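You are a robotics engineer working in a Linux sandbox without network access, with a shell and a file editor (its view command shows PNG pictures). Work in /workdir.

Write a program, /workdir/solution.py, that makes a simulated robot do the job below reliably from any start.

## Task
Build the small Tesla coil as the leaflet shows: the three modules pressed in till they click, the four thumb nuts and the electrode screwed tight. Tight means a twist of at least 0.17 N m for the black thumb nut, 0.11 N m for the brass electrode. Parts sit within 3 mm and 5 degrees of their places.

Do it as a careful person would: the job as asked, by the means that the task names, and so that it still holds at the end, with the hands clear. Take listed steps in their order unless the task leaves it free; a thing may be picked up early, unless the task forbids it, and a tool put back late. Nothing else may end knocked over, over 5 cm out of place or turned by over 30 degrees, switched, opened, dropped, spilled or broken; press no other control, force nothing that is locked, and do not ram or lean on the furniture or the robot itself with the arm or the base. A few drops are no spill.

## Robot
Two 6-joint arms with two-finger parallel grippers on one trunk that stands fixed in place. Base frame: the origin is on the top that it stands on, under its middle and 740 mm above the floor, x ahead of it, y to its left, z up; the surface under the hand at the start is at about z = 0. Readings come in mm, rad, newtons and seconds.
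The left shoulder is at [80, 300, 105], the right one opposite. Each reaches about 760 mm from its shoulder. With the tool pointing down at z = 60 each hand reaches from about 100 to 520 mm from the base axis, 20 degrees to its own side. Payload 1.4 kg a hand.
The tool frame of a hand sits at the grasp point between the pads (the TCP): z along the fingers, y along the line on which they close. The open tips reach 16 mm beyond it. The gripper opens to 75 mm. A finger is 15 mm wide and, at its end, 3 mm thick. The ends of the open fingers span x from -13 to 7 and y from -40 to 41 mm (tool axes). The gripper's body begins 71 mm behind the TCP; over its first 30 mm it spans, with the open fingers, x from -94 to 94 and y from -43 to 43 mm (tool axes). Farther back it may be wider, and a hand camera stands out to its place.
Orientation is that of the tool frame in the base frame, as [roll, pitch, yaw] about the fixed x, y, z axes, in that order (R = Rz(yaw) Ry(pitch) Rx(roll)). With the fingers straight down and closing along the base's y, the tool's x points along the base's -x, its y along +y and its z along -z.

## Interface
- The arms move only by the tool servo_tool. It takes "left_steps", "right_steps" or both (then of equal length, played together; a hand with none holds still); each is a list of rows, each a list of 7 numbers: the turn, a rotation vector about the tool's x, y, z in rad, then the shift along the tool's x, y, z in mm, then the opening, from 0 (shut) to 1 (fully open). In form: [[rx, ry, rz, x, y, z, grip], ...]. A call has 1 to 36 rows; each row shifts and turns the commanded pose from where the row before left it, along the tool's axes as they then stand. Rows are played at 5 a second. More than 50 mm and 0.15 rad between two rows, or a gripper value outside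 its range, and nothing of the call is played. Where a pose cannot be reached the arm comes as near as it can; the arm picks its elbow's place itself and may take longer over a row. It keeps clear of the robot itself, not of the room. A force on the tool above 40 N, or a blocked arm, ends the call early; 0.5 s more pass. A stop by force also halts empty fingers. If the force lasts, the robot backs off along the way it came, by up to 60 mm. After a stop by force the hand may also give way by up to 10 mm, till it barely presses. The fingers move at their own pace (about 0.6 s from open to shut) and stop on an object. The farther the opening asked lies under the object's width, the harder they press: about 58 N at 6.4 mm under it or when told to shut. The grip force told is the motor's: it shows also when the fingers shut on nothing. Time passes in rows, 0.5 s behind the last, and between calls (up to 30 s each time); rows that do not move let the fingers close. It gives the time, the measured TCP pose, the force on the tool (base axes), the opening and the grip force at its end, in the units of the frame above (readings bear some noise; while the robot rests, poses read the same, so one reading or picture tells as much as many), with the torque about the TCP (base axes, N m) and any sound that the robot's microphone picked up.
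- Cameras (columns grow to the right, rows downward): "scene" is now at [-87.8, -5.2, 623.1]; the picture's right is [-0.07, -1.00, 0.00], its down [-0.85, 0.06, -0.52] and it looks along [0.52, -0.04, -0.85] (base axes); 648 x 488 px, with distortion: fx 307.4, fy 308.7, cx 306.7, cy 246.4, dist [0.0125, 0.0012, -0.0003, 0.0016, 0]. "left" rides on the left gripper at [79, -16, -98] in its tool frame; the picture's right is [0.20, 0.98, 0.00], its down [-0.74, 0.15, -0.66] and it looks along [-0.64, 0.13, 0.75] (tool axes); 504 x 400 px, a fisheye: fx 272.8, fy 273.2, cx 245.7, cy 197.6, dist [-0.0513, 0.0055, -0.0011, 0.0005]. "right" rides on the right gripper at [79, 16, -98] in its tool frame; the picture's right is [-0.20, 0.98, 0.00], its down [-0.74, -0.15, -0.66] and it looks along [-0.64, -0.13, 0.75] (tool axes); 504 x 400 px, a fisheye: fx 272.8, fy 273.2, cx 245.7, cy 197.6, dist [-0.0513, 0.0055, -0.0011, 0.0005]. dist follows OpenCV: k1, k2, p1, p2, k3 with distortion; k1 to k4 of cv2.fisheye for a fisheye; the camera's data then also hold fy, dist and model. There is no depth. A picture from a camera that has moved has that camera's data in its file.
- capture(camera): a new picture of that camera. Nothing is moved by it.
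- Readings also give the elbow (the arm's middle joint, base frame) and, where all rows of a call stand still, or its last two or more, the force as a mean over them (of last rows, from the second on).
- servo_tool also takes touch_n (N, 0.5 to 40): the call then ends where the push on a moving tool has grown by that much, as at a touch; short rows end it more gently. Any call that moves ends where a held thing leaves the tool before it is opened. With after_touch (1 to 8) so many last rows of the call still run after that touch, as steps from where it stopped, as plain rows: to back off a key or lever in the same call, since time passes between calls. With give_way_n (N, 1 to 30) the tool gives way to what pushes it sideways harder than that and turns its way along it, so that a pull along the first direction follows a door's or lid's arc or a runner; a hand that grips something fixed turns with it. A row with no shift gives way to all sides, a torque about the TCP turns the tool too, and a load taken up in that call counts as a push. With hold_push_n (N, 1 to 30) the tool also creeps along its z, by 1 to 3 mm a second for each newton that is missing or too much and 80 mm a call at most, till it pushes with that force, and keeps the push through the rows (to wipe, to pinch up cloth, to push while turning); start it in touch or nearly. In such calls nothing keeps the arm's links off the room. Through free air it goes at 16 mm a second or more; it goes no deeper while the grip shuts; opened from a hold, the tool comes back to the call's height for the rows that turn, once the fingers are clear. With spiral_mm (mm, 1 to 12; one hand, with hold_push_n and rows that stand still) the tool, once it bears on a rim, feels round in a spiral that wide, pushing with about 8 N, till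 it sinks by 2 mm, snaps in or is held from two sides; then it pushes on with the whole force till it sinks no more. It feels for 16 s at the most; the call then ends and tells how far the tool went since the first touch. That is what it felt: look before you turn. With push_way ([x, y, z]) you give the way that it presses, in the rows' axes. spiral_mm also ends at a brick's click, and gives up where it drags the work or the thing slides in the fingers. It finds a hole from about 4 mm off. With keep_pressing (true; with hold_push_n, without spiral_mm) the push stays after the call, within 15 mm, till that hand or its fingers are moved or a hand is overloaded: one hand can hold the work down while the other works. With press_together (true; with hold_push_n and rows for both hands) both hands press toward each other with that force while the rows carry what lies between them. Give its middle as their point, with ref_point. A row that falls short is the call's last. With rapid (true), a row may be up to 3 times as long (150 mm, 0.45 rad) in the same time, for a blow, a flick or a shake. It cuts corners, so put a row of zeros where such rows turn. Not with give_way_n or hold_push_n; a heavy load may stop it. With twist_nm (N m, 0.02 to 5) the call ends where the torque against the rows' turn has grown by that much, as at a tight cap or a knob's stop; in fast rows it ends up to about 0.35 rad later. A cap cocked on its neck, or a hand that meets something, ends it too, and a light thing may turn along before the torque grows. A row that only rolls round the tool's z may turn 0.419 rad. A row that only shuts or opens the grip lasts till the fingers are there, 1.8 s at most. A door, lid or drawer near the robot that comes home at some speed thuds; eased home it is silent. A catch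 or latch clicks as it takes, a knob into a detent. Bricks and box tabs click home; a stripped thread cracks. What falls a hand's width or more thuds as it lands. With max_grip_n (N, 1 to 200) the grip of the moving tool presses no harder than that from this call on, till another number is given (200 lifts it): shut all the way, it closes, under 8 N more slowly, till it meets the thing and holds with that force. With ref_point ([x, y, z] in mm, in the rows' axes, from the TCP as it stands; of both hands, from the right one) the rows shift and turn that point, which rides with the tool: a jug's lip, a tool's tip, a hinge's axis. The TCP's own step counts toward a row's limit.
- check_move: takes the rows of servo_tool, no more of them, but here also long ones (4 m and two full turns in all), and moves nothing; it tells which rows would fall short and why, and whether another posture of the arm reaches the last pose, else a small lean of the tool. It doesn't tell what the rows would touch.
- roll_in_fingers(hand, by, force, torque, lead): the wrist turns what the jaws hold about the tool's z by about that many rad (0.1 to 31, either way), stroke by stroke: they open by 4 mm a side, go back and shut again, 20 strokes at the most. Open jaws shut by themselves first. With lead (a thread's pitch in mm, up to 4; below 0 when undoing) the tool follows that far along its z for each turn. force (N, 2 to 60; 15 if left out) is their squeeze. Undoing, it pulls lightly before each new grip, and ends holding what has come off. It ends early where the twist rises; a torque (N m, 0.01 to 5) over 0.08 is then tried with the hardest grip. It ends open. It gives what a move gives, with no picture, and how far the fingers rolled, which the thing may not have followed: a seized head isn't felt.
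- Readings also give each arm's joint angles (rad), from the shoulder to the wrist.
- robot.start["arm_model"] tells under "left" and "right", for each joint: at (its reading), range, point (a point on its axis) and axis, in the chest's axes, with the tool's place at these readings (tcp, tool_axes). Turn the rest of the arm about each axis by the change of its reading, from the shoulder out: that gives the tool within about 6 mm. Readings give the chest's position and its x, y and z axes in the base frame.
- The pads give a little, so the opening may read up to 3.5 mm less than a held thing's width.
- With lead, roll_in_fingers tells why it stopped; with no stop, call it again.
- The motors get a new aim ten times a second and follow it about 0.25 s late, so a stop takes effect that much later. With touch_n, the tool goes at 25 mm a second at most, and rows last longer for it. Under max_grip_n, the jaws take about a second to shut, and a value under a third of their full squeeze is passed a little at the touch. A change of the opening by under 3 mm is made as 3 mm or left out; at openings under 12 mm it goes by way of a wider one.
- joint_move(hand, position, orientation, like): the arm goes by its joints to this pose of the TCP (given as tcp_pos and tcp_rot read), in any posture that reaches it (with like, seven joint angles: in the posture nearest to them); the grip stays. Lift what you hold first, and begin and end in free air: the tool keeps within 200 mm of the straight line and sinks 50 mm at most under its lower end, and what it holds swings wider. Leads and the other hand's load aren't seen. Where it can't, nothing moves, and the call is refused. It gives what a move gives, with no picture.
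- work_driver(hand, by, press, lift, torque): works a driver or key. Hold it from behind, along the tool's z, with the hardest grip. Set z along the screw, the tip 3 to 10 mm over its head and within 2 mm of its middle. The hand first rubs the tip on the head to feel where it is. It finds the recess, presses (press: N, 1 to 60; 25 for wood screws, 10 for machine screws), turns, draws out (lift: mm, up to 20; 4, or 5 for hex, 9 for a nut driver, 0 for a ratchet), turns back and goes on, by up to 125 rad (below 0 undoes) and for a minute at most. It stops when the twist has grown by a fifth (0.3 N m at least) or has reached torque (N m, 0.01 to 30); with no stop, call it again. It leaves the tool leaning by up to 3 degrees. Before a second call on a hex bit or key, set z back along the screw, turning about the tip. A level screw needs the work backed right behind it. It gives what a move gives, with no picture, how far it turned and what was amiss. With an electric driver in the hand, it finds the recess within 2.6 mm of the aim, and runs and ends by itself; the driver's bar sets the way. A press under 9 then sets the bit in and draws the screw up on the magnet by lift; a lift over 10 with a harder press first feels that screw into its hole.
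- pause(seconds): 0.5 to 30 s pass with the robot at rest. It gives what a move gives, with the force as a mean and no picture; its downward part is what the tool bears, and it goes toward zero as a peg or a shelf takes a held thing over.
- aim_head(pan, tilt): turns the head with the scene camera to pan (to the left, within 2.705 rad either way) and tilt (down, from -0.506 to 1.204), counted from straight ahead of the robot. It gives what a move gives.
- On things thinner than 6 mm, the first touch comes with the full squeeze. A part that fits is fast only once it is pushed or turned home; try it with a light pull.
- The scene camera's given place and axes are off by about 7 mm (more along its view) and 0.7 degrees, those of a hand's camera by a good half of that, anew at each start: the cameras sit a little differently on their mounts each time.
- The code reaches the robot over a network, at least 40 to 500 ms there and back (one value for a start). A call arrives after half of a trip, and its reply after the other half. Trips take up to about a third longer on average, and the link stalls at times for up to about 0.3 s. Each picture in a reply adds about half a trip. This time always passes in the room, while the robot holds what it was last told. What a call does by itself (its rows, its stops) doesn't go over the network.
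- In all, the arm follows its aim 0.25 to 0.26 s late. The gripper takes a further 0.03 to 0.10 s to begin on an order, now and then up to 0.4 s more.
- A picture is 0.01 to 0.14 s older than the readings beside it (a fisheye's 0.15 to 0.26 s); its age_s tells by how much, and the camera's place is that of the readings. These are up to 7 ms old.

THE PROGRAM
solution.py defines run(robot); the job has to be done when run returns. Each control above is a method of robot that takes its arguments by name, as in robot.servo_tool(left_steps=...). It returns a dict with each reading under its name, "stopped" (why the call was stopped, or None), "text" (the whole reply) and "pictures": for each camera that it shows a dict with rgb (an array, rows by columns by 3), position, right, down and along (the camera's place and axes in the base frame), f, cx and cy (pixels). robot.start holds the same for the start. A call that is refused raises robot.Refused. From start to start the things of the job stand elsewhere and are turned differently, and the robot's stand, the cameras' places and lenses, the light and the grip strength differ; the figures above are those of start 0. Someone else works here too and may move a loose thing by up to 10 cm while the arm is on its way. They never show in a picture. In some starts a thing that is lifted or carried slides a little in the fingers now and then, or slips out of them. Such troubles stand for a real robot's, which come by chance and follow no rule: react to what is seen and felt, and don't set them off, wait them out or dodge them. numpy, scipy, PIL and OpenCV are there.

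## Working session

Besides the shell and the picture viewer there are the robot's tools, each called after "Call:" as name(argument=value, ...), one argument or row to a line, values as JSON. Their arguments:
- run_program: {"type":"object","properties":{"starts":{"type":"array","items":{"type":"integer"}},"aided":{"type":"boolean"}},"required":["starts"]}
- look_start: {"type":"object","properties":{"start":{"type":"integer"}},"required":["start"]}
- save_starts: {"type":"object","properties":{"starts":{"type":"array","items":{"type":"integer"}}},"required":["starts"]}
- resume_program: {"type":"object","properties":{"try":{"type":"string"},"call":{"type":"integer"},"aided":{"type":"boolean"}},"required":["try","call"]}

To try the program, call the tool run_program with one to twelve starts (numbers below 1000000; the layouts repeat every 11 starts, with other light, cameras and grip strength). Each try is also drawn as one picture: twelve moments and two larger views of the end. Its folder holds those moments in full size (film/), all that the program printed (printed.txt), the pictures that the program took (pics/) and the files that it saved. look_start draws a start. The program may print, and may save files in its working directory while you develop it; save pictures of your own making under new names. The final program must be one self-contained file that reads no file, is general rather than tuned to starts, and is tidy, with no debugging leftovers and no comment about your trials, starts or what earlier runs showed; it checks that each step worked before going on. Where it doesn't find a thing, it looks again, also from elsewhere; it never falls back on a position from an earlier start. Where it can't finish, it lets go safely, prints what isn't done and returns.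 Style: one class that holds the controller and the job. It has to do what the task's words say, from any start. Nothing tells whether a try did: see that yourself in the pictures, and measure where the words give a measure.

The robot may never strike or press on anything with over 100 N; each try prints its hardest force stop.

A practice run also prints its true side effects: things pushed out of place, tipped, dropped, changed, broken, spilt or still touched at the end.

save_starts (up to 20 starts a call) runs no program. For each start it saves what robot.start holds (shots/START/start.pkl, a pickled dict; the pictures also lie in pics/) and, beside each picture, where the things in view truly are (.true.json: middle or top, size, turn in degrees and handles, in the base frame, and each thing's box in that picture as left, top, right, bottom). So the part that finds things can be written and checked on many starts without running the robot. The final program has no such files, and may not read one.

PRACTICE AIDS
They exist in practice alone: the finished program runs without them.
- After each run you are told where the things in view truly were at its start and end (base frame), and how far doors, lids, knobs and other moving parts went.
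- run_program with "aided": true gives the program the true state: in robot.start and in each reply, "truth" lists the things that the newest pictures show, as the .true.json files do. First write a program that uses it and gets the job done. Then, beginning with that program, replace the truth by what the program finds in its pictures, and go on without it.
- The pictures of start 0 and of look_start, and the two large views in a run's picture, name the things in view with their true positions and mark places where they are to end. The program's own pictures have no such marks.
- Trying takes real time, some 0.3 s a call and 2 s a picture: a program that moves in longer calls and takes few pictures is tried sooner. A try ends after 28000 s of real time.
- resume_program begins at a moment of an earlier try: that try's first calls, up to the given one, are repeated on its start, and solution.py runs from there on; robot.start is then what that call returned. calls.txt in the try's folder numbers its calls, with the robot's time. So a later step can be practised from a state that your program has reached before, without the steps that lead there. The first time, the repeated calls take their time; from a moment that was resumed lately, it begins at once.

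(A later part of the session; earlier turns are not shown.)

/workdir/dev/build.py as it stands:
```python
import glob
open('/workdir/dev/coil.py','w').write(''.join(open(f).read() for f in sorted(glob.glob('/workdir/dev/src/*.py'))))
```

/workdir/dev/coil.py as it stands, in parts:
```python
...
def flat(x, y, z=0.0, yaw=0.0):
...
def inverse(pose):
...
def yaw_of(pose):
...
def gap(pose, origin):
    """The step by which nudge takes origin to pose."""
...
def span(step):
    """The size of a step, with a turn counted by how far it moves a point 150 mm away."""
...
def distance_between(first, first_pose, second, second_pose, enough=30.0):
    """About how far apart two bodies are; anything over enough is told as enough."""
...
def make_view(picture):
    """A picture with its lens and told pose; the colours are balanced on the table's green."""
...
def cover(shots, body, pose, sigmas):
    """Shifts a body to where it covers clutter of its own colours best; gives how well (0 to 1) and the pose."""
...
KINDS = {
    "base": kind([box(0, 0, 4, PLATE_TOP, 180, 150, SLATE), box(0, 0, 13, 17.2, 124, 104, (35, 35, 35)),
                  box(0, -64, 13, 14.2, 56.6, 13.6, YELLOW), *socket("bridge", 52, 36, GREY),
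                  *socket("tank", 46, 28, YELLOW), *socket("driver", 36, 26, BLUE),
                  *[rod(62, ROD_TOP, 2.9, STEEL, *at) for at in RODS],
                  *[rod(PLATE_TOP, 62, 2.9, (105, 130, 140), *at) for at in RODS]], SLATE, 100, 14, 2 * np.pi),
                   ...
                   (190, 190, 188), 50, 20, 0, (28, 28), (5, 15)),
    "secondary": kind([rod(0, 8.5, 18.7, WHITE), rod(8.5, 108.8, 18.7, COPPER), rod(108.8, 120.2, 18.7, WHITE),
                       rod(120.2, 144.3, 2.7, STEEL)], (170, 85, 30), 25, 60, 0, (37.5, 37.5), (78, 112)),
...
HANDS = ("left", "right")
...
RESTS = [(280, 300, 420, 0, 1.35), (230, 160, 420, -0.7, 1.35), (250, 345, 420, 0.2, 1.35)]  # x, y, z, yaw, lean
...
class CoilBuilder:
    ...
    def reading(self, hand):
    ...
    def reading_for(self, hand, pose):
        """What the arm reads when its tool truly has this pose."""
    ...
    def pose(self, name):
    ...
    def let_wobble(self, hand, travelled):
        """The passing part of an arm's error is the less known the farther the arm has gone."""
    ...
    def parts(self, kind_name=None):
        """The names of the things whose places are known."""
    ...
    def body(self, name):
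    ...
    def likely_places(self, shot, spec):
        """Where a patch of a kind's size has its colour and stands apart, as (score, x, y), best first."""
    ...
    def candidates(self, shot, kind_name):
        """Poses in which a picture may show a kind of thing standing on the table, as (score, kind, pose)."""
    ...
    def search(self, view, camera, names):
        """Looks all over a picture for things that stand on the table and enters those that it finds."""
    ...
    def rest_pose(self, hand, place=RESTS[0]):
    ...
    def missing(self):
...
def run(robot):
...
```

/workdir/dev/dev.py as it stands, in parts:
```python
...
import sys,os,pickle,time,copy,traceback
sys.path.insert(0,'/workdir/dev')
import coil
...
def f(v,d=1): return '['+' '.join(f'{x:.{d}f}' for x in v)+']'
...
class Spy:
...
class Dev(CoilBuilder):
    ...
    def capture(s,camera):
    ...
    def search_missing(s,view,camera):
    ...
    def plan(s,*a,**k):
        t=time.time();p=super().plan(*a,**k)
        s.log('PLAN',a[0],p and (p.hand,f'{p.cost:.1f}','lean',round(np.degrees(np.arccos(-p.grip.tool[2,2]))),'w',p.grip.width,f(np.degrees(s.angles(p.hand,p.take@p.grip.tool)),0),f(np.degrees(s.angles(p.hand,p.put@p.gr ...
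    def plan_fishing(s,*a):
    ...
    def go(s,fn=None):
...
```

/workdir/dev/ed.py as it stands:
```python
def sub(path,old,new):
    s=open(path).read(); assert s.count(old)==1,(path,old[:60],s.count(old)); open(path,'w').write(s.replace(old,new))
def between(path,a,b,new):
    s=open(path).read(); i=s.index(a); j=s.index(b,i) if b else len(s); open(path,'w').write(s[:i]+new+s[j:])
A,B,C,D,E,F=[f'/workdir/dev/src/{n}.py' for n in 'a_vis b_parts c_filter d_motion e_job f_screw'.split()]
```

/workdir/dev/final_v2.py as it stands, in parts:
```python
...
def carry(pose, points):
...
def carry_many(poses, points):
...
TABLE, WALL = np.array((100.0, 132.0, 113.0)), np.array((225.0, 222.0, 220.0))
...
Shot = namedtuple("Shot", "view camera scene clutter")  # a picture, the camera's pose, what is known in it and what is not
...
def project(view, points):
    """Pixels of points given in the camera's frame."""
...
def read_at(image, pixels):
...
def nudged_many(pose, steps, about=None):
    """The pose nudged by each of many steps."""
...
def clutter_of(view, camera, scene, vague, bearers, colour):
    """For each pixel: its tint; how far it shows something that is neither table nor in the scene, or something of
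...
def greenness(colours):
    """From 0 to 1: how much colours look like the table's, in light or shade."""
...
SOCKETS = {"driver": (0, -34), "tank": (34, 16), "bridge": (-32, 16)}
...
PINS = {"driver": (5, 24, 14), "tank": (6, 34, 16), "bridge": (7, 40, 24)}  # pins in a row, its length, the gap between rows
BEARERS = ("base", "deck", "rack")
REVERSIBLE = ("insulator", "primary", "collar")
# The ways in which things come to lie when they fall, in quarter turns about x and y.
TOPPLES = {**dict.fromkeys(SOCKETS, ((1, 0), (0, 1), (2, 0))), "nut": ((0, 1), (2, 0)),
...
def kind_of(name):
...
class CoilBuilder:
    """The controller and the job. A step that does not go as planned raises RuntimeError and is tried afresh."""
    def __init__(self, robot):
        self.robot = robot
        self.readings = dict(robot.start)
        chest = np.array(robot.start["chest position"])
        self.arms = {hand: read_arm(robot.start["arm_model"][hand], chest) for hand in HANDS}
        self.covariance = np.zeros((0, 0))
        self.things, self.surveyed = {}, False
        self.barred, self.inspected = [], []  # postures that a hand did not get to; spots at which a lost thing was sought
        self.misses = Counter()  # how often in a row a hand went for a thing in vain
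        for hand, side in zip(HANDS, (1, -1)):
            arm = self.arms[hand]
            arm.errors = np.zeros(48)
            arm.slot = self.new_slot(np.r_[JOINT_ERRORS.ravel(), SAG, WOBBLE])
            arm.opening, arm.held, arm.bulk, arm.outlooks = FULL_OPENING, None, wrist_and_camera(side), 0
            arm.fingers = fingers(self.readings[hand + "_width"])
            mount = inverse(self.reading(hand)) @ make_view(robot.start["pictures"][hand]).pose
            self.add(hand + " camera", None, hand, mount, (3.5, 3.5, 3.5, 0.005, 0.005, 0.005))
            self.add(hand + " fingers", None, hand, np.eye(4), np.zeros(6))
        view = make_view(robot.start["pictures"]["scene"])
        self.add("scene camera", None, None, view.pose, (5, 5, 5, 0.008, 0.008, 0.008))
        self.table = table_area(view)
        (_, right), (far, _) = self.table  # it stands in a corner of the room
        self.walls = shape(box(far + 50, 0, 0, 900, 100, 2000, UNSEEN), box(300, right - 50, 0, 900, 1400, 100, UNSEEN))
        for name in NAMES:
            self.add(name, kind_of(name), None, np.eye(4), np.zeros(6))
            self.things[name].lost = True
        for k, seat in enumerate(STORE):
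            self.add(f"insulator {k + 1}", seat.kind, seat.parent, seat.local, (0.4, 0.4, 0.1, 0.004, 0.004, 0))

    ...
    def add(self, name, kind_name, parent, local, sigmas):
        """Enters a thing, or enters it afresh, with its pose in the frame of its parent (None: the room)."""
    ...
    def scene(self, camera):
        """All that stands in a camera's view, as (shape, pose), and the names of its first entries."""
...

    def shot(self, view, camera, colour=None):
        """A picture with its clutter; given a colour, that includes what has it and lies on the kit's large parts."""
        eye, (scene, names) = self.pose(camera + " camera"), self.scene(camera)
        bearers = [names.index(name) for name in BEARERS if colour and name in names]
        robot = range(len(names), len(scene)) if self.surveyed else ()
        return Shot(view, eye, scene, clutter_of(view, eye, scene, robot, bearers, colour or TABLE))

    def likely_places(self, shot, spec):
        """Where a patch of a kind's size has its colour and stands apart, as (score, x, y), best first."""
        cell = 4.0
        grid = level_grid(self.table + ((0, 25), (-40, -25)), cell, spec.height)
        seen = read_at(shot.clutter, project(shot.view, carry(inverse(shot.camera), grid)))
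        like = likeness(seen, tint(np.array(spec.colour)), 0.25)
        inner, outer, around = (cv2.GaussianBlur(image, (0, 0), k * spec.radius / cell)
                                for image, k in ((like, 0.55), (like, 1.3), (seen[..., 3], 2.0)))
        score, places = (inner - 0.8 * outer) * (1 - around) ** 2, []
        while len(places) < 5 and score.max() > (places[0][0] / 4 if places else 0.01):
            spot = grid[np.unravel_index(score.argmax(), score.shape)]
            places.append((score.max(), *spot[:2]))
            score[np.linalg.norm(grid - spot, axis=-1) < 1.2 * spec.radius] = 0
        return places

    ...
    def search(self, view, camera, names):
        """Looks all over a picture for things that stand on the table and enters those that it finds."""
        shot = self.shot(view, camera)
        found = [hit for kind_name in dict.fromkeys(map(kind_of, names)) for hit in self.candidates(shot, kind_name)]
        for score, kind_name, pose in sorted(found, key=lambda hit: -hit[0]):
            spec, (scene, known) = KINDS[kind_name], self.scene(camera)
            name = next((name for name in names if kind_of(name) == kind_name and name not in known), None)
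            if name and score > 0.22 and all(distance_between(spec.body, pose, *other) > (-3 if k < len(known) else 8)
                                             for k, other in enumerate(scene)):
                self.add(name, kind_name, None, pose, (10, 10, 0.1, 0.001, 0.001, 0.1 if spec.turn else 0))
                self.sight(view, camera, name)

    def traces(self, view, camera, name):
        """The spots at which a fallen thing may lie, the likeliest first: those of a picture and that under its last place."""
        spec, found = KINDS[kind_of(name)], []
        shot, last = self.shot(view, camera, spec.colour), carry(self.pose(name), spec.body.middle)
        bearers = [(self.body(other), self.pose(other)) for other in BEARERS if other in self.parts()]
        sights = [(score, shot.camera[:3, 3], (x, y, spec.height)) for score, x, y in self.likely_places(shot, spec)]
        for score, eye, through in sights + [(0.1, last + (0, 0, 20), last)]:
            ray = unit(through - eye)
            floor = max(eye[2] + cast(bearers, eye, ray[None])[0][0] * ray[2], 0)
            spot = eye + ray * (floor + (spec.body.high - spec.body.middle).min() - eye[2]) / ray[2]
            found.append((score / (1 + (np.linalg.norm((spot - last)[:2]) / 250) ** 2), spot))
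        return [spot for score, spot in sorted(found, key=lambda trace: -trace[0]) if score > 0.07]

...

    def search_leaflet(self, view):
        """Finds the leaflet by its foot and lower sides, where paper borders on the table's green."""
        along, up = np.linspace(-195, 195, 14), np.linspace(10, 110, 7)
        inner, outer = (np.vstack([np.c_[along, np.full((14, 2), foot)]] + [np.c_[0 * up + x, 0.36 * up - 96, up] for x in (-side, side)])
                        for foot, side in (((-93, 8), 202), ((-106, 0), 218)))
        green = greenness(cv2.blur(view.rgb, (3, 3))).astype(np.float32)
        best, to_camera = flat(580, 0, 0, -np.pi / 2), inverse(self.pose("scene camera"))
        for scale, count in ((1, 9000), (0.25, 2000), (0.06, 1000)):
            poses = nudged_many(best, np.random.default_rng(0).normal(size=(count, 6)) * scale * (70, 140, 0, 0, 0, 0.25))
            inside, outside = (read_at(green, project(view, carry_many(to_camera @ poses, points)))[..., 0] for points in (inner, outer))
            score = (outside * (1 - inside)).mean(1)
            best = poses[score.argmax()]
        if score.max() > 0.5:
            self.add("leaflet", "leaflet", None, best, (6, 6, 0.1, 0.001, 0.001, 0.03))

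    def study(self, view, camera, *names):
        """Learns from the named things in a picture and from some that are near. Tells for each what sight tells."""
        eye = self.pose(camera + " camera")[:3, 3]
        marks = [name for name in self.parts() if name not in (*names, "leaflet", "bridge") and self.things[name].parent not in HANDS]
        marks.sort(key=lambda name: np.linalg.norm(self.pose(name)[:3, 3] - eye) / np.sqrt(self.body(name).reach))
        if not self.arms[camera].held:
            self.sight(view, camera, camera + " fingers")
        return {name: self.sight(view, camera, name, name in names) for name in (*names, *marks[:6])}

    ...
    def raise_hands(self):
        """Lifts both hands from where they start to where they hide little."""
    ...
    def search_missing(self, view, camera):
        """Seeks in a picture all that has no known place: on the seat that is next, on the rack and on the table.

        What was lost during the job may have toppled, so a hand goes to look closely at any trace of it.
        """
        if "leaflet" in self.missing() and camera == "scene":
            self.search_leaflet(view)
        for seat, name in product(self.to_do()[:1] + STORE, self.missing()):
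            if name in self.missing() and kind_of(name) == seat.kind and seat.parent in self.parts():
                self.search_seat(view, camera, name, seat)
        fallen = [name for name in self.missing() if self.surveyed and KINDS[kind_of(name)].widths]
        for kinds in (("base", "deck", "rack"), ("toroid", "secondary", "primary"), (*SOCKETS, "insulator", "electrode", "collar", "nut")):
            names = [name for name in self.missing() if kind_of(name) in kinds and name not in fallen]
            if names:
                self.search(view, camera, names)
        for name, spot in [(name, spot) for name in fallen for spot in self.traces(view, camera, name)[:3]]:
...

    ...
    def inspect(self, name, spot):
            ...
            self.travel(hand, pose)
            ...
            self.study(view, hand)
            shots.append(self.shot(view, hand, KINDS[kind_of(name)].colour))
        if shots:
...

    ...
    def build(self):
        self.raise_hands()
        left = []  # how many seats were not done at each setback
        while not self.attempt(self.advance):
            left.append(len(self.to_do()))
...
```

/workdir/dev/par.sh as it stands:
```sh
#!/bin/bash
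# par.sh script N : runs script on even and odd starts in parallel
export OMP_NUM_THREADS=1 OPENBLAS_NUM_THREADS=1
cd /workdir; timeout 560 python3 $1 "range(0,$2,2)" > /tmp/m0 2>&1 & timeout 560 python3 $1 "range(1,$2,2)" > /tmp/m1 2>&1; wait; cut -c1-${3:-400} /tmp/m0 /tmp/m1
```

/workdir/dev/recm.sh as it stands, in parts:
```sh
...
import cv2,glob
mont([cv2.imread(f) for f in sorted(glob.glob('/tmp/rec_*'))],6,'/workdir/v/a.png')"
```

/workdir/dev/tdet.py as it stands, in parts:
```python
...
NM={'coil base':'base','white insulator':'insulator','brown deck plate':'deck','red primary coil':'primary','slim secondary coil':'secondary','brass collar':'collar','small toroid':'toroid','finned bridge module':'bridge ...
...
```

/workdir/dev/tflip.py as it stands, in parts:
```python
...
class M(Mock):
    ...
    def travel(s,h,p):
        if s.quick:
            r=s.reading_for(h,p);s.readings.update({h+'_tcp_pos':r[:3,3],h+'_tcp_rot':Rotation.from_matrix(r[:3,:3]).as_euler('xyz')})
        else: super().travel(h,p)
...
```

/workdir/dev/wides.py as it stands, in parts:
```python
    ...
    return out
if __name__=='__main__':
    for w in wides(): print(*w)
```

```bash
cd /workdir; ls runs/037_start40/pics | head -12; cat runs/037_start40/pics/014_left.json; echo; cat runs/037_start40/pics/002_scene.json; echo; grep -n "def make_view" -A32 dev/src/a_vis.py; grep -n "def clutter_of" -A32 dev/src/a_vis.py;  grep -n "^def cover" -A45 dev/src/a_vis.py
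```

```text
000_left.json
000_left.png
000_right.json
000_right.png
000_scene.json
000_scene.png
002_scene.json
002_scene.png
006_scene.json
006_scene.png
010_scene.json
010_scene.png
{"position": [127.0, 188.2, 299.4], "right": [0.6586, 0.7482, -0.0797], "down": [0.3785, -0.2379, 0.8946], "along": [0.6504, -0.6193, -0.4399], "f": 272.8, "cx": 245.7, "cy": 197.6, "fy": 273.2, "dist": [-0.0513, 0.0055, -0.0011, 0.0005], "model": "fisheye", "age_s": 0.258}
{"position": [-92.7, 23.7, 622.1], "right": [0.332, -0.9433, 0.0], "down": [-0.8128, -0.2861, -0.5074], "along": [0.4786, 0.1685, -0.8617], "f": 252.7, "cx": 306.7, "cy": 246.4, "fy": 253.7, "dist": [0.0125, 0.0012, -0.0003, 0.0016, 0], "model": "radial", "age_s": 0.022}
278:def make_view(picture):
279-    """A picture with its lens and told pose; the colours are balanced on the table's green."""
280-    rgb = picture["rgb"].astype(np.float32)
281-    red, green, blue = cv2.split(cv2.blur(rgb, (5, 5)))
282-    table = (green > 1.2 * red) & (green > 1.08 * blue) & (green > 45)
283-    if table.sum() > 3000:
284-        rgb *= np.clip(TABLE / np.median(rgb[table], axis=0), 0.6, 2.4).astype(np.float32)
285-    pose = np.eye(4)
286-    pose[:3, :3] = Rotation.from_matrix(np.array([picture[k] for k in ("right", "down", "along")]).T).as_matrix()
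287-    pose[:3, 3] = picture["position"]
288-    hues = np.dstack([tint(rgb), 1 - greenness(rgb)]).astype(np.float32)
289-    return SimpleNamespace(rgb=rgb, hues=hues, pose=pose, focal=np.array([picture["f"], picture["fy"]]), slopes={},
290-                           centre=np.array([picture["cx"], picture["cy"]]), dist=np.array(picture["dist"]),
291-                           fisheye=picture["model"] == "fisheye")
292-
293-
294-def project(view, points):
295-    """Pixels of points given in the camera's frame."""
296-    x, y, z = np.moveaxis(points, -1, 0)
297-    k = view.dist
298-    if view.fisheye:
299-        radius = np.hypot(x, y) + 1e-12
300-        angle = np.minimum(np.arctan2(radius, z), 1.5)
301-        a = angle * angle
302-        scale = angle * (1 + a * (k[0] + a * (k[1] + a * (k[2] + a * k[3])))) / radius
303-        u, v = x * scale, y * scale
304-    else:
305-        x, y = x / np.maximum(z, 1), y / np.maximum(z, 1)
306-        a = x * x + y * y
307-        scale = 1 + a * (k[0] + a * (k[1] + a * k[4]))
308-        u = x * scale + 2 * k[2] * x * y + k[3] * (a + 2 * x * x)
309-        v = y * scale + k[2] * (a + 2 * y * y) + 2 * k[3] * x * y
310-    return np.stack([u, v], -1) * view.focal + view.centre
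539:def clutter_of(view, camera, scene, vague, bearers, colour):
540-    """For each pixel: its tint; how far it shows something that is neither table nor in the scene, or something of
541-    the given colour on one of the scene's bearers; and 1 where such a thing could be seen, which is not next to
542-    the scene's vague entries."""
543-    expected, owner = owners_of(view, camera, scene, 2)
544-    inside = in_picture(view, np.stack(np.meshgrid(*map(np.arange, owner.shape[::-1])), -1))
545-    inside &= cv2.dilate(np.uint8(np.isin(owner, vague)), np.ones((17, 17))) == 0
546-    own, expected = tint(np.array(colour)), tint(np.nan_to_num(expected))
547-    free = cv2.erode(np.uint8(owner < 0), np.ones((3, 3))) * inside
548-    borne = np.isin(owner, bearers) * inside * (likeness(expected, own, weight=1) < 0.85)
549-    odd = likeness(view.hues, own) - likeness(view.hues, expected) > 0.15
550-    odd = cv2.morphologyEx(np.uint8(odd * borne), cv2.MORPH_OPEN, np.ones((3, 3)))
551-    return np.dstack([view.hues[..., :3], free * view.hues[..., 3] + odd, free + borne]).astype(np.float32)
552-
553-
554-def cover(shots, body, pose, sigmas):
555-    """Shifts a body to where it covers clutter of its own colours best; gives how well (0 to 1) and the pose."""
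556-    random, probes = np.random.default_rng(0), []
557-    for view, camera, _, _ in shots:
558-        eye = camera[:3, 3]
559-        margin = 6 * np.linalg.norm(pose[:3, 3] - eye) / view.focal[0] + body.reach / 10
560-        points = random.uniform(body.low - margin, body.high + margin, (320, 3))
561-        rays = unit(carry(pose, points) - eye)
562-        _, colours, owner = cast([(body, pose)], eye, rays)
563-        blurred = unit(rays + 1.6 / view.focal[0] * np.vstack([camera[:3, :2].T, -camera[:3, :2].T])[:, None])
564-        around = (cast([(body, pose)], eye, blurred.reshape(-1, 3))[2].reshape(4, -1) < 0).all(0) & (owner < 0)
565-        inside = (owner == 0) & (greenness(colours) < 0.5)
566-        probes.append((points, inside, around, tint(colours[inside])))
567-    for scale, count in ((1, 90), (0.3, 40)):
568-        poses, score = nudged_many(pose, random.normal(size=(count, 6)) * sigmas * scale, carry(pose, body.middle)), 0
569-        for (view, camera, _, clutter), (points, inside, around, tints) in zip(shots, probes):
570-            seen = read_at(clutter, project(view, carry_many(inverse(camera) @ poses, points)))
571-            covered = likeness(seen[:, inside], tints).sum(1) / np.maximum(seen[:, inside, 4].sum(1), 0.7 * inside.sum() + 1)
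554:def cover(shots, body, pose, sigmas):
555-    """Shifts a body to where it covers clutter of its own colours best; gives how well (0 to 1) and the pose."""
556-    random, probes = np.random.default_rng(0), []
557-    for view, camera, _, _ in shots:
558-        eye = camera[:3, 3]
559-        margin = 6 * np.linalg.norm(pose[:3, 3] - eye) / view.focal[0] + body.reach / 10
560-        points = random.uniform(body.low - margin, body.high + margin, (320, 3))
561-        rays = unit(carry(pose, points) - eye)
562-        _, colours, owner = cast([(body, pose)], eye, rays)
563-        blurred = unit(rays + 1.6 / view.focal[0] * np.vstack([camera[:3, :2].T, -camera[:3, :2].T])[:, None])
564-        around = (cast([(body, pose)], eye, blurred.reshape(-1, 3))[2].reshape(4, -1) < 0).all(0) & (owner < 0)
565-        inside = (owner == 0) & (greenness(colours) < 0.5)
566-        probes.append((points, inside, around, tint(colours[inside])))
567-    for scale, count in ((1, 90), (0.3, 40)):
568-        poses, score = nudged_many(pose, random.normal(size=(count, 6)) * sigmas * scale, carry(pose, body.middle)), 0
569-        for (view, camera, _, clutter), (points, inside, around, tints) in zip(shots, probes):
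570-            seen = read_at(clutter, project(view, carry_many(inverse(camera) @ poses, points)))
571-            covered = likeness(seen[:, inside], tints).sum(1) / np.maximum(seen[:, inside, 4].sum(1), 0.7 * inside.sum() + 1)
572-            score += covered * (1 - seen[:, around, 3].mean(1)) ** 1.5 / len(shots)
573-        pose = poses[score.argmax()]
574-    return score.max(), pose
575-
576-
577-def fit_to_all(shots, body, pose, sigmas):
578-    """Fits a body to several pictures; gives the mean of how well they show it, the weight of that and the pose."""
579-    spread, fits = np.diag(np.square(sigmas)), []
580-    for view, camera, scene, _ in shots * 2:
581-        fit = fit_body(view, camera, scene + [(body, pose)], len(scene), spread)
582-        fits.append((fit.match, fit.count) if fit else (0, 0))
583-        if fit:
584-            pose = nudge(pose, fit.step)
585-            spread = np.linalg.inv(np.linalg.inv(spread) + fit.matrix) + np.diag(np.square((1, 1, 1, 0.02, 0.02, 0.02)))
586-    match, count = np.array(fits[len(shots):]).T
587-    return match.mean(), (match - 0.15) @ count, pose
588-
589-
590-def pin_evidence(shot, body, pose, count, length, width):
591-    """How many of the pins under a module show as dots in a picture, less how many should and do not."""
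592-    view, camera, scene, _ = shot
593-    row = np.linspace(-1, 1, 2 * count + 1) * length / 2 * count / (count - 1)
594-    points = carry(pose, [[(x, side * width / 2, 1.6) for x in row] for side in (-1, 1)])
595-    sight = (points[:, 1::2] - camera[:3, 3]).reshape(-1, 3)
596-    pixels = project(view, carry(inverse(camera), points))
597-    shown = cast(scene + [(body, pose)], camera[:3, 3], unit(sight))[0] > np.linalg.norm(sight, axis=1)
598-    shown &= (np.linalg.norm(pixels[:, 2::2] - pixels[:, :-2:2], axis=-1) > 4).ravel()
599-    colours = read_at(view.rgb, pixels)
```

```bash
cd /workdir; cat > dev/replay.py <<'E'
"""Offline replay of the pictures of a self-contained run."""
import sys; sys.path.insert(0,'/workdir/dev')
from dev import *
import json,glob
from PIL import Image
def pic(run,name):
    p=json.load(open(f'/workdir/runs/{run}/pics/{name}.json'));p['rgb']=np.array(Image.open(f'/workdir/runs/{run}/pics/{name}.png').convert('RGB'));return p
class Re(CoilBuilder):
    def attempt(s,action,*a): print('   would',action.__name__,a[0],f(a[1],0));s.asked.append(a)
    def put(s,h,r): s.readings.update({h+'_tcp_pos':r[:3,3],h+'_tcp_rot':Rotation.from_matrix(r[:3,:3]).as_euler('xyz')})
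    def load(s,name,place=RESTS[0]):
        cam=name.split('_')[1];p=pic(s.run,name)
        for h in HANDS:
            before=s.reading(h)
            s.put(h,make_view(p).pose@inverse(s.mounts[h]) if h==cam else s.reading_for(h,s.rest_pose(h,place)));s.let_wobble(h,span(gap(s.reading(h),before)))
        s.robot.capture=lambda camera:{'pictures':{camera:p}}
        return s.capture(cam),cam
def replay(run,k):
    st=pickle.load(open(f'/workdir/shots/{k}/start.pkl','rb'))
    b=Re(SimpleNamespace(start=st));b.run=run;b.mounts={h:b.things[h+' camera'].local.copy() for h in HANDS};b.asked=[];return b
if __name__=='__main__':
    b=replay('037_start40',40)
    v,c=b.load('002_scene');b.search_missing(v,c);print(b.missing());print('leaflet',f(b.pose('leaflet')[:3,3]),np.degrees(yaw_of(b.pose('leaflet'))))
    shot=b.shot(v,c);print([f(p,2) for p in b.likely_places(shot,KINDS['secondary'])])
    for sc,k,p in b.candidates(shot,'secondary'): print(round(sc,2),f(p[:3,3]),[(n,round(distance_between(KINDS[k].body,p,b.body(n),b.pose(n)),1)) for n in ('leaflet','driver') if n in b.parts()])
    print(cover([shot],KINDS['secondary'].body,flat(461,73),np.array((8,8,0,0,0,0))))
    cv2.imwrite('/workdir/v/a.png',cv2.resize(np.hstack([v.rgb[...,::-1][100:260,220:440],np.dstack([255*shot.clutter[100:260,220:440,3],255*shot.clutter[100:260,220:440,3],128*shot.clutter[100:260,220:440,4]])]).clip(0,255).astype(np.uint8),None,fx=3,fy=3,interpolation=0))
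E
python3 dev/replay.py; python3 -c "
import json
for t in json.load(open('shots/40/pics/000_scene.true.json')):
    if 'leaf' in str(t) or 'second' in str(t): print(t)" | cut -c1-400
```

```text
['secondary']
leaflet [554.8 269.5 0.0] -87.08397658443518
['[0.07 408.00 73.00]']
(np.float64(0.12695824750031742), array([[  1. ,   0. ,   0. , 443.5],
       [  0. ,   1. ,   0. ,  85.9],
       [  0. ,   0. ,   1. ,   0. ],
       [  0. ,   0. ,   0. ,   1. ]]))
```

View /workdir/v/a.png

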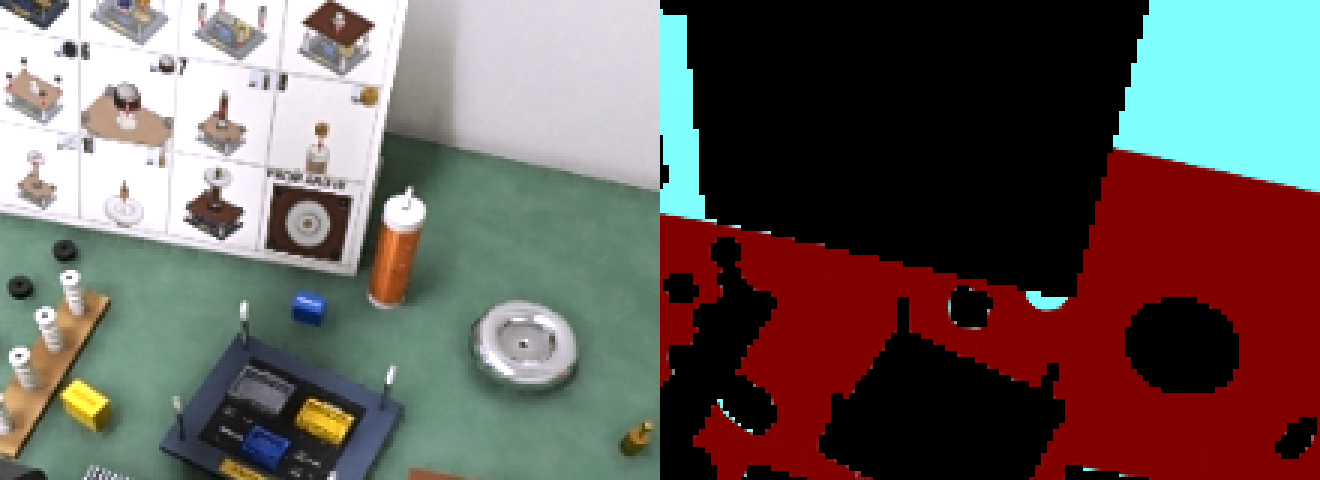

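```bash
cd /workdir; grep -n "^TABLE\|def greenness" -A4 dev/src/a_vis.py | head -20; sed -n 1,40p dev/layouts.py; ls shots | tr '\n' ' '; ls -d runs/*/pics/002_scene.png | cut -d/ -f2 | tr '\n' ' '; grep -l leaflet shots/*/pics/*.true.json | cut -d/ -f2 | sort -nu | tr '\n' ' '; python3 -c "
import json;d=json.load(open('shots/40/pics/000_scene.true.json'));print(type(d),str(d)[:300])"
```

```text
106:TABLE, WALL = np.array((100.0, 132.0, 113.0)), np.array((225.0, 222.0, 220.0))
107-WORK_AREA = np.array([(-40, -700), (680, 700)])
108-UNSEEN = (np.nan,) * 3  # the colour of a solid that hides things but gives no edges
109-
110-
--
605:def greenness(colours):
606-    """From 0 to 1: how much colours look like the table's, in light or shade."""
607-    return np.exp(-((tint(colours) - tint(TABLE))[..., :2] ** 2).sum(-1) ** 2 / 0.17 ** 4)
608-
609-
"""Builders with the layouts entered (found by the scene search in run 004)."""
from dev import *
def find(s):
    D=pickle.load(open(f'/workdir/runs/004_start{s}/log.pkl','rb'));L=D['shots'];b=CoilBuilder(SimpleNamespace(start=D['start']))
    T={(NM[t['name']],*t['centre'][:2]):t['yaw'] for x in L for t in x['r']['truth']};t0=time.time();o=[]
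    for q in (L[1],L[2],L[3]):
        b.readings.update(q['r']);b.search_missing(make_view(q['pic']),'scene');o.append(b.missing())
        if not b.missing(): break
    for n in b.parts():
        k=kind_of(n);p=b.pose(n);c=[(np.hypot(x-p[0,3],y-p[1,3]),np.degrees(wrap(np.radians(yw)-yaw_of(p)))) for (kk,x,y),yw in T.items() if kk==k]
        if not c: o.append(f'{n}{f(p[:2,3],0)}')
        elif min(c)[0]>16 or KINDS[k].turn and abs((min(c)[1]+90)%180-90)>4: o.append(f'{n}!{f(min(c),0)}{f(p[:2,3],0)}')
    print(s,f'{time.time()-t0:.0f}s',*o,flush=True)
    pickle.dump((D['start']|{'pictures':{k:v for k,v in D['start']['pictures'].items()}},{n:b.pose(n) for n in b.parts() if b.things[n].parent is None}),open(f'/workdir/dev/lay{s}.pkl','wb'))
def layout(s):
    start,P=pickle.load(open(f'/workdir/dev/lay{s}.pkl','rb'));b=CoilBuilder(SimpleNamespace(start=start))
    for n,p in P.items(): b.add(n,kind_of(n),None,p,np.zeros(6))
    for h in HANDS: put(b,h,b.rest_pose(h))
    return b
def put(b,h,p): b.readings[h+'_tcp_pos']=p[:3,3];b.readings[h+'_tcp_rot']=Rotation.from_matrix(p[:3,:3]).as_euler('xyz')
if __name__=='__main__':
    for s in eval(sys.argv[1]): find(s)
0 1 10 2 3 4 40 5 6 7 8 9 004_start0 004_start1 004_start10 004_start11 004_start2 004_start3 004_start4 004_start5 004_start6 004_start7 004_start8 004_start9 006_start0 008_start0 009_start0 009_start1 009_start7 010_start0 010_start1 028_start2 028_start3 028_start4 028_start5 029_start10 029_start6 029_start8 029_start9 030_start12 030_start17 030_start20 030_start22 031_start13 031_start15 031_start18 031_start19 032_start24 032_start25 032_start26 032_start29 035_start0 035_start1 035_start2 035_start3 036_start27 036_start30 036_start32 036_start37 037_start33 037_start39 037_start40 037_start43 <class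 'dict'> {'time_s': 0.0, 'things': [{'name': 'coil base', 'centre': [267.0, 125.0, 41.0], 'size': [180.0, 150.0, 81.0], 'yaw': -100.0, 'tilt': 0, 'foot_top_z': [0.0, 81.0], 'box': [273, 201, 355, 279]}, {'name': 'white insulator', 'centre': [232.0, 368.0, 34.0], 'size': [18.0, 18.0, 48.0], 'yaw': -91.0, 'til
```

Call:
save_starts(
  starts=[22,24,25,26,27,29,30,32,33,37,39,43,12,17,20],
)

```text
shots/22: start.pkl, pics/000_scene.true.json, pics/000_right.true.json, pics/000_left.true.json
shots/24: start.pkl, pics/000_scene.true.json, pics/000_right.true.json, pics/000_left.true.json
shots/25: start.pkl, pics/000_scene.true.json, pics/000_right.true.json, pics/000_left.true.json
shots/26: start.pkl, pics/000_scene.true.json, pics/000_right.true.json, pics/000_left.true.json
shots/27: start.pkl, pics/000_scene.true.json, pics/000_right.true.json, pics/000_left.true.json
shots/29: start.pkl, pics/000_scene.true.json, pics/000_right.true.json, pics/000_left.true.json
shots/30: start.pkl, pics/000_scene.true.json, pics/000_right.true.json, pics/000_left.true.json
shots/32: start.pkl, pics/000_scene.true.json, pics/000_right.true.json, pics/000_left.true.json
shots/33: start.pkl, pics/000_scene.true.json, pics/000_right.true.json, pics/000_left.true.json
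shots/37: start.pkl, pics/000_scene.true.json, pics/000_right.true.json, pics/000_left.true.json
shots/39: start.pkl, pics/000_scene.true.json, pics/000_right.true.json, pics/000_left.true.json
shots/43: start.pkl, pics/000_scene.true.json, pics/000_right.true.json, pics/000_left.true.json
shots/12: start.pkl, pics/000_scene.true.json, pics/000_right.true.json, pics/000_left.true.json
shots/17: start.pkl, pics/000_scene.true.json, pics/000_right.true.json, pics/000_left.true.json
shots/20: start.pkl, pics/000_scene.true.json, pics/000_right.true.json, pics/000_left.true.json
```

```bash
cd /workdir; python3 - <<'E'
import sys; sys.path.insert(0,'dev')
from ed import *
between(C,'    def search_leaflet','    def study','''    def search_leaflet(self, view):
        """Finds the leaflet by its foot and lower sides, where white paper borders on the table's green."""
        along, up = np.linspace(-195, 195, 14), np.linspace(10, 110, 7)
        inner, outer = (np.vstack([np.c_[along, np.full((14, 2), foot)]] + [np.c_[0 * up + x, 0.36 * up - 96, up] for x in (-side, side)])
                        for foot, side in (((-93, 8), 202), ((-106, 0), 218)))
        colours = cv2.blur(view.rgb, (3, 3))
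        green = greenness(colours).astype(np.float32)
        paper = np.clip((colours.min(2) - 100) / 50, 0, 1) * (1 - green)
        best, to_camera = flat(580, 0, 0, -np.pi / 2), inverse(self.pose("scene camera"))
        for scale, count in ((1, 20000), (0.25, 3000), (0.06, 1000)):
            poses = nudged_many(best, np.random.default_rng(0).normal(size=(count, 6)) * scale * (70, 200, 0, 0, 0, 0.25))
            inside, outside = (read_at(image, project(view, carry_many(to_camera @ poses, points)))[..., 0]
                               for image, points in ((paper, inner), ((green + 1 - paper) / 2, outer)))
            score = (inside * outside).mean(1)
            best = poses[score.argmax()]
        if score.max() > 0.5:
            self.add("leaflet", "leaflet", None, best, (6, 6, 0.1, 0.001, 0.001, 0.03))

''')
between(C,'    def shot(self','    def likely_places','''    def shot(self, view, camera, sought=None):
        """A picture with its clutter; given a kind of thing, that includes what shows in its colour against large parts."""
        eye, (scene, names) = self.pose(camera + " camera"), self.scene(camera)
        bearers = [names.index(name) for name in BEARERS + ("leaflet",) * (sought == TALLEST) if sought and name in names]
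        robot = range(len(names), len(scene)) if self.surveyed else ()
        return Shot(view, eye, scene, clutter_of(view, eye, scene, robot, bearers, KINDS[sought].colour if sought else TABLE))

''')
sub(C,'''        shot = self.shot(view, camera)
''','''        shot = self.shot(view, camera, TALLEST if names == [TALLEST] else None)
''')
sub(C,'self.shot(view, camera, spec.colour)','self.shot(view, camera, kind_of(name))')
sub(E,'self.shot(view, hand, KINDS[kind_of(name)].colour)','self.shot(view, hand, kind_of(name))')
sub(B,'''BEARERS = ("base", "deck", "rack")
''','''BEARERS = ("base", "deck", "rack")
TALLEST = "secondary"  # which a camera may see against the leaflet
''')
sub(E,'''        for kinds in (("base", "deck", "rack"), ("toroid", "secondary", "primary"), (*SOCKETS, "insulator", "electrode", "collar", "nut")):
''','''        for kinds in (BEARERS, ("toroid", "secondary", "primary"), (TALLEST,), (*SOCKETS, "insulator", "electrode", "collar", "nut")):
''')
sub(F,'''        self.raise_hands()
''','''        self.raise_hands()
        self.attempt(self.survey)
''')
E
python3 dev/build.py; cat > dev/tleaf.py <<'E'
from replay import *
import importlib.util
sp=importlib.util.spec_from_file_location('old','/workdir/dev/final_v2.py');old=importlib.util.module_from_spec(sp);sp.loader.exec_module(old)
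def runs(): return sorted((r.split('/')[3] for r in glob.glob('/workdir/runs/0[23]*/pics/002_scene.png') if r.split('/')[3]>'028'),key=lambda r:(int(r.split('start')[1])%11,r))
def builder(run):
    k=int(run.split('start')[1]);st=pickle.load(open(f'/workdir/shots/{k if os.path.exists(f"/workdir/shots/{k}") else k%11}/start.pkl','rb'))
    st['pictures']={c:pic(run,'000_'+c) for c in('scene','left','right')}
    b=Re(SimpleNamespace(start=st));b.run=run;b.mounts={h:b.things[h+' camera'].local.copy() for h in HANDS};b.asked=[];return b
if __name__=='__main__':
  ims=[]
  for run in runs():
    b=builder(run);v,c=b.load('002_scene');o=[];im=np.ascontiguousarray(pic(run,'002_scene')['rgb'][...,::-1])
    for fn,col in ((old.CoilBuilder.search_leaflet,(0,0,255)),(CoilBuilder.search_leaflet,(255,0,0))):
        b.things['leaflet'].lost=True;t=time.time();fn(b,v);p=b.pose('leaflet')
        o.append('lost' if b.things['leaflet'].lost else f'{f(p[:2,3],0)} {np.degrees(yaw_of(p)):.0f}')
        if not b.things['leaflet'].lost: cv2.polylines(im,[project(v,carry(inverse(b.pose('scene camera'))@p,[(-210,-96,0),(210,-96,0),(210,0,265),(-210,0,265)])).astype(np.int32)],True,col,1)
    print(run,int(run.split('start')[1])%11,*o,f'{time.time()-t:.1f}s');cv2.putText(im,run,(110,290),0,0.7,(0,255,255),2);ims.append(cv2.resize(im[:300,100:550],(300,200),interpolation=cv2.INTER_AREA))
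  while len(ims)%6: ims.append(0*ims[0])
  cv2.imwrite('/workdir/v/a.png',np.vstack([np.hstack(ims[i:i+6]) for i in range(0,len(ims),6)]))
E
cd dev; python3 tleaf.py
```

```text
030_start22 0 [605 11] -88 [605 11] -88 0.1s
035_start0 0 [594 32] -89 [595 33] -89 0.1s
037_start33 0 [593 17] -86 [595 18] -87 0.1s
030_start12 1 [582 19] -91 [582 19] -91 0.1s
035_start1 1 [581 11] -91 [580 11] -91 0.1s
028_start2 2 [565 111] -81 [565 112] -80 0.1s
031_start13 2 [561 109] -80 [560 111] -80 0.1s
032_start24 2 [560 116] -81 [560 116] -81 0.1s
035_start2 2 [565 111] -81 [565 112] -80 0.1s
028_start3 3 [528 -61] -87 [527 -60] -88 0.1s
032_start25 3 [524 -53] -89 [525 -52] -89 0.1s
035_start3 3 [528 -61] -87 [527 -60] -88 0.1s
028_start4 4 [573 -80] -91 [575 -79] -92 0.1s
031_start15 4 [575 -63] -91 [579 -63] -92 0.1s
032_start26 4 [578 -75] -91 [581 -74] -92 0.1s
036_start37 4 [560 -79] -91 [562 -79] -92 0.1s
028_start5 5 [519 142] -91 [523 142] -91 0.1s
036_start27 5 [516 132] -91 [515 133] -91 0.1s
029_start6 6 [544 -21] -91 [544 -21] -91 0.1s
030_start17 6 [560 -18] -90 [557 -18] -90 0.1s
037_start39 6 [541 -10] -90 [541 -11] -91 0.1s
031_start18 7 [546 329] -86 [549 330] -86 0.1s
032_start29 7 [549 321] -86 [552 321] -85 0.1s
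037_start40 7 [555 269] -87 [550 336] -83 0.1s
029_start8 8 [595 -107] -90 [597 -105] -90 0.1s
031_start19 8 [579 -110] -90 [581 -110] -91 0.1s
036_start30 8 [584 -103] -90 [588 -102] -91 0.1s
029_start9 9 [551 81] -93 [554 83] -95 0.1s
030_start20 9 [563 88] -93 [565 92] -96 0.1s
029_start10 10 [558 131] -83 [561 131] -83 0.1s
036_start32 10 [563 136] -84 [566 138] -84 0.1s
037_start43 10 [557 122] -81 [560 125] -83 0.1s
```

View /workdir/v/a.png

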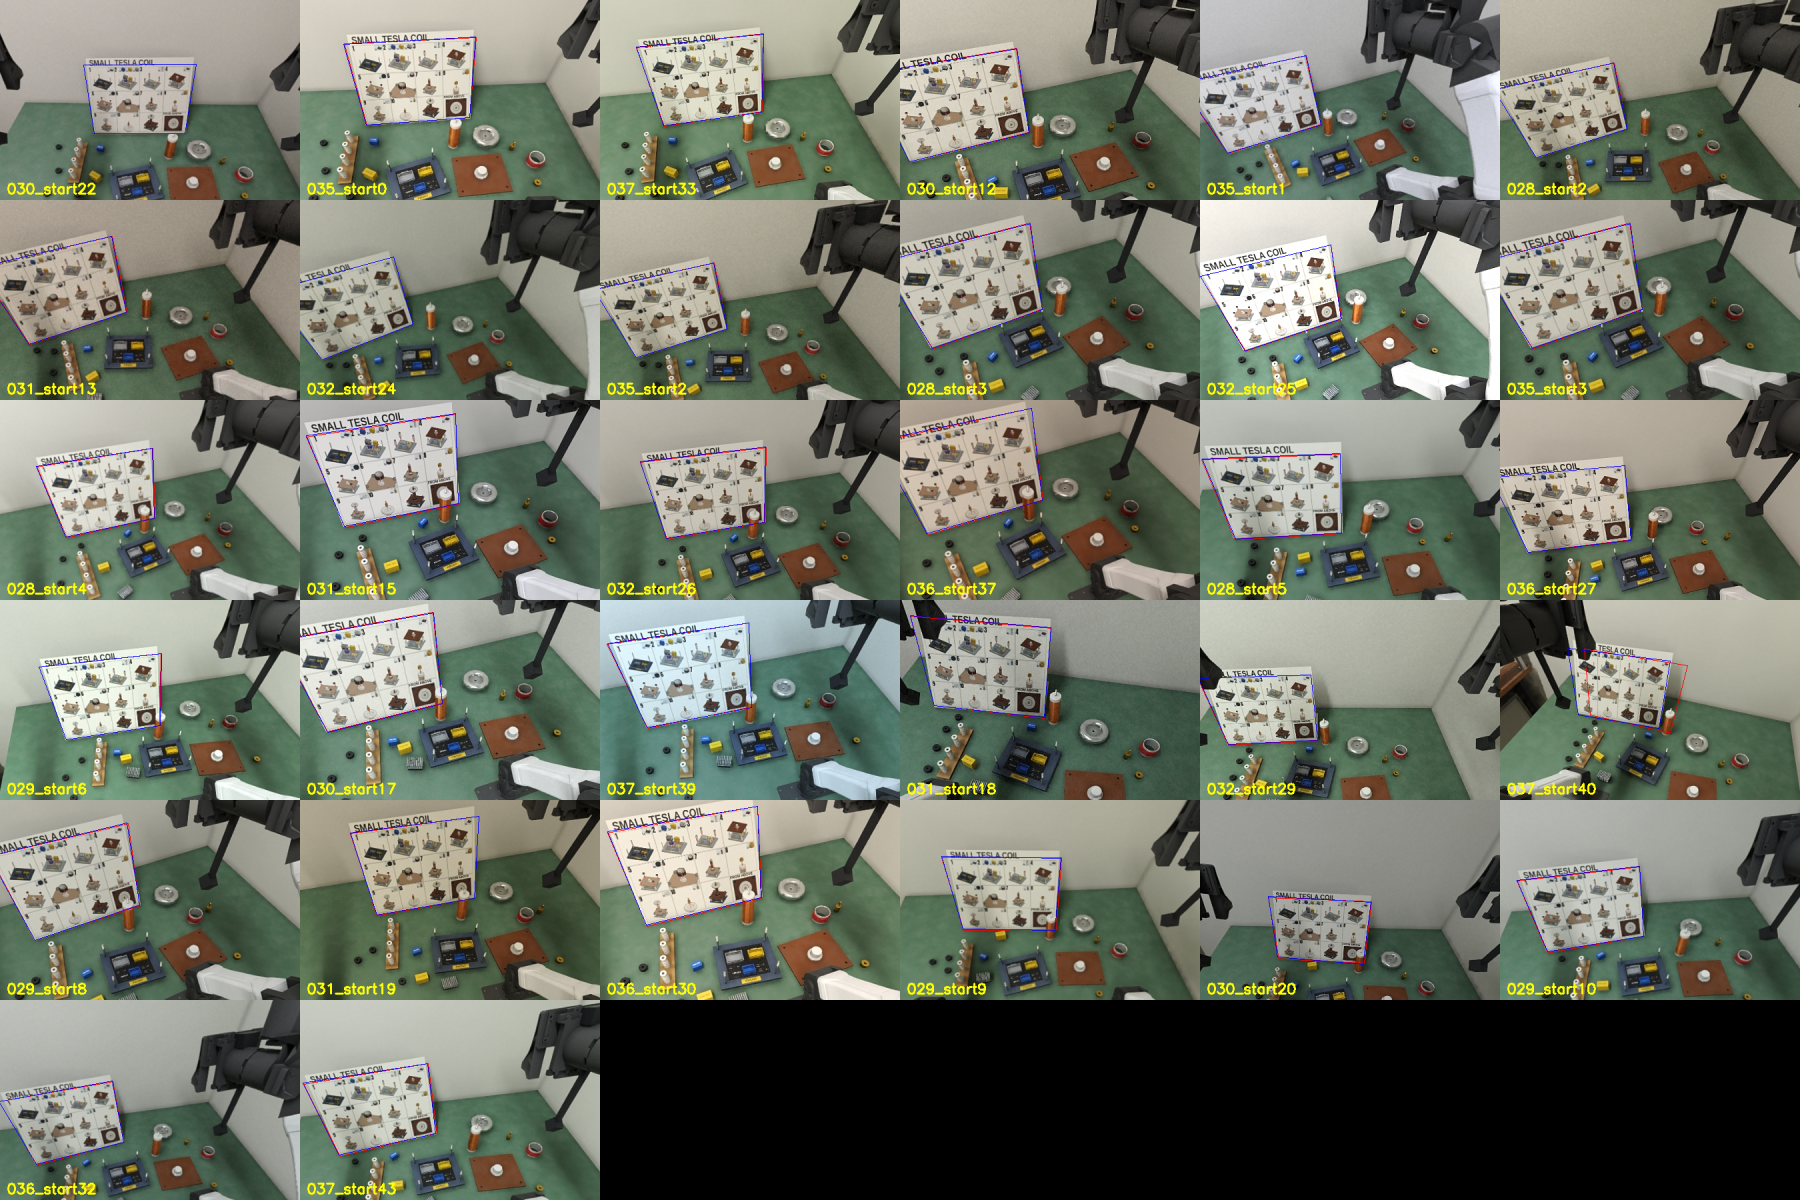

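```bash
cd /workdir/dev; cat > tleaf2.py <<'E'
from tleaf import *
R=runs()
for i in eval(sys.argv[1]):
    run=R[i];b=builder(run);v,c=b.load('002_scene');t=time.time()
    (old.CoilBuilder if 'start40' in run else CoilBuilder).search_leaflet(b,v)
    b.search(v,c,list(BEARERS));o=[]
    for sought in (None,TALLEST):
        cs=sorted(b.candidates(b.shot(v,c,sought),'secondary'),key=lambda h:-h[0]);u=[]
        for sc,k,p in cs:
            if all(np.linalg.norm(p[:2,3]-q)>15 for _,q in u): u.append((sc,p[:2,3]))
        o.append(' '.join(f'{sc:.2f}{f(q,0)}' for sc,q in u[:3]))
    print(run,int(run.split('start')[1])%11,' | '.join(o),f'{time.time()-t:.0f}s',flush=True)
E
cd ..; time bash dev/par.sh dev/tleaf2.py 32 200 | sort -k2,2n
```

```text
030_start22 0 0.90[384 -115] 0.08[244 164] | 0.89[384 -115] 0.08[244 164] 8s
035_start0 0 0.97[374 -97] | 0.97[374 -97] 8s
037_start33 0 0.94[376 -108] | 0.94[376 -108] 8s
030_start12 1 0.92[422 -203] | 0.92[422 -203] 7s
035_start1 1 0.86[420 -212] 0.09[249 -38] | 0.86[420 -212] 0.09[249 -38] 7s
028_start2 2 0.94[462 -188] | 0.94[462 -188] 7s
031_start13 2 0.90[462 -190] | 0.90[462 -190] 7s
032_start24 2 0.86[456 -185] 0.33[436 -179] | 0.86[456 -185] 0.33[436 -179] 7s
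035_start2 2 0.94[462 -188] | 0.94[462 -188] 7s
028_start3 3 0.63[400 -325] | 0.63[400 -325] 7s
032_start25 3 0.63[395 -319] | 0.63[395 -319] 7s
035_start3 3 0.63[400 -325] | 0.63[400 -325] 7s
028_start4 4 0.58[416 -212] 0.34[400 -206] | 0.56[416 -211] 0.30[396 -204] 8s
031_start15 4 0.67[414 -198] | 0.63[415 -198] 8s
032_start26 4 0.62[419 -207] 0.34[395 -199] | 0.61[419 -207] 0.27[396 -199] 8s
036_start37 4 0.58[408 -211] | 0.58[408 -211] 8s
028_start5 5 0.62[417 -159] | 0.62[417 -159] 9s
036_start27 5 0.59[418 -163] | 0.58[418 -163] 9s
029_start6 6 0.85[387 -201] | 0.71[387 -201] 8s
030_start17 6 0.88[399 -198] | 0.72[399 -198] 8s
037_start39 6 0.88[386 -192] | 0.73[386 -192] 9s
031_start18 7 0.85[463 79] 0.11[217 301] | 0.85[463 79] 9s
032_start29 7 0.89[458 68] 0.32[440 66] 0.09[208 290] | 0.89[458 68] 0.32[440 66] 9s
037_start40 7 0.10[209 299] | 0.41[462 79] 8s
029_start8 8 0.93[405 -226] | 0.72[405 -226] 9s
031_start19 8 0.85[395 -229] | 0.63[394 -229] 9s
036_start30 8 0.91[398 -223] | 0.69[398 -223] 9s
029_start9 9 0.45[406 -89] 0.11[397 120] | 0.53[407 -89] 9s
030_start20 9 0.54[415 -85] 0.12[404 125] | 0.60[415 -85] 8s
029_start10 10 0.63[380 -227] | 0.63[380 -227] 8s
036_start32 10 0.59[384 -218] | 0.59[384 -218] 8s
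037_start43 10 0.62[381 -230] | 0.62[381 -230] 8s
real	2m11.152s
user	4m18.235s
sys	0m0.875s
```

```bash
cd /workdir; cat > solution.py <<'E'
import sys; sys.path.insert(0,'/workdir/dev')
from dev import *
class S(Dev):
    def capture(s,c):
        v=super().capture(c);s.__dict__.setdefault('T',[]).extend((NM.get(t['name']),np.array(t['centre'][:2]),t['name']) for t in s.robot.truth or []);return v
def run(robot):
    b=S(Spy(robot))
    def job():
        b.raise_hands();b.attempt(b.survey);b.attempt(b.survey);o=[]
        for n in b.parts():
            d=[np.linalg.norm(p-b.pose(n)[:2,3]) for k,p,nm in b.T if k==kind_of(n) or n=='leaflet' and 'leaflet' in nm]
            if not d or min(d)>6: o.append(f"{n}:{min(d):.0f}" if d else f"{n}?{f(b.pose(n)[:2,3],0)}")
        print('missing',b.missing(),'off',o)
    b.go(job)
E
```

```text
(no output)
```

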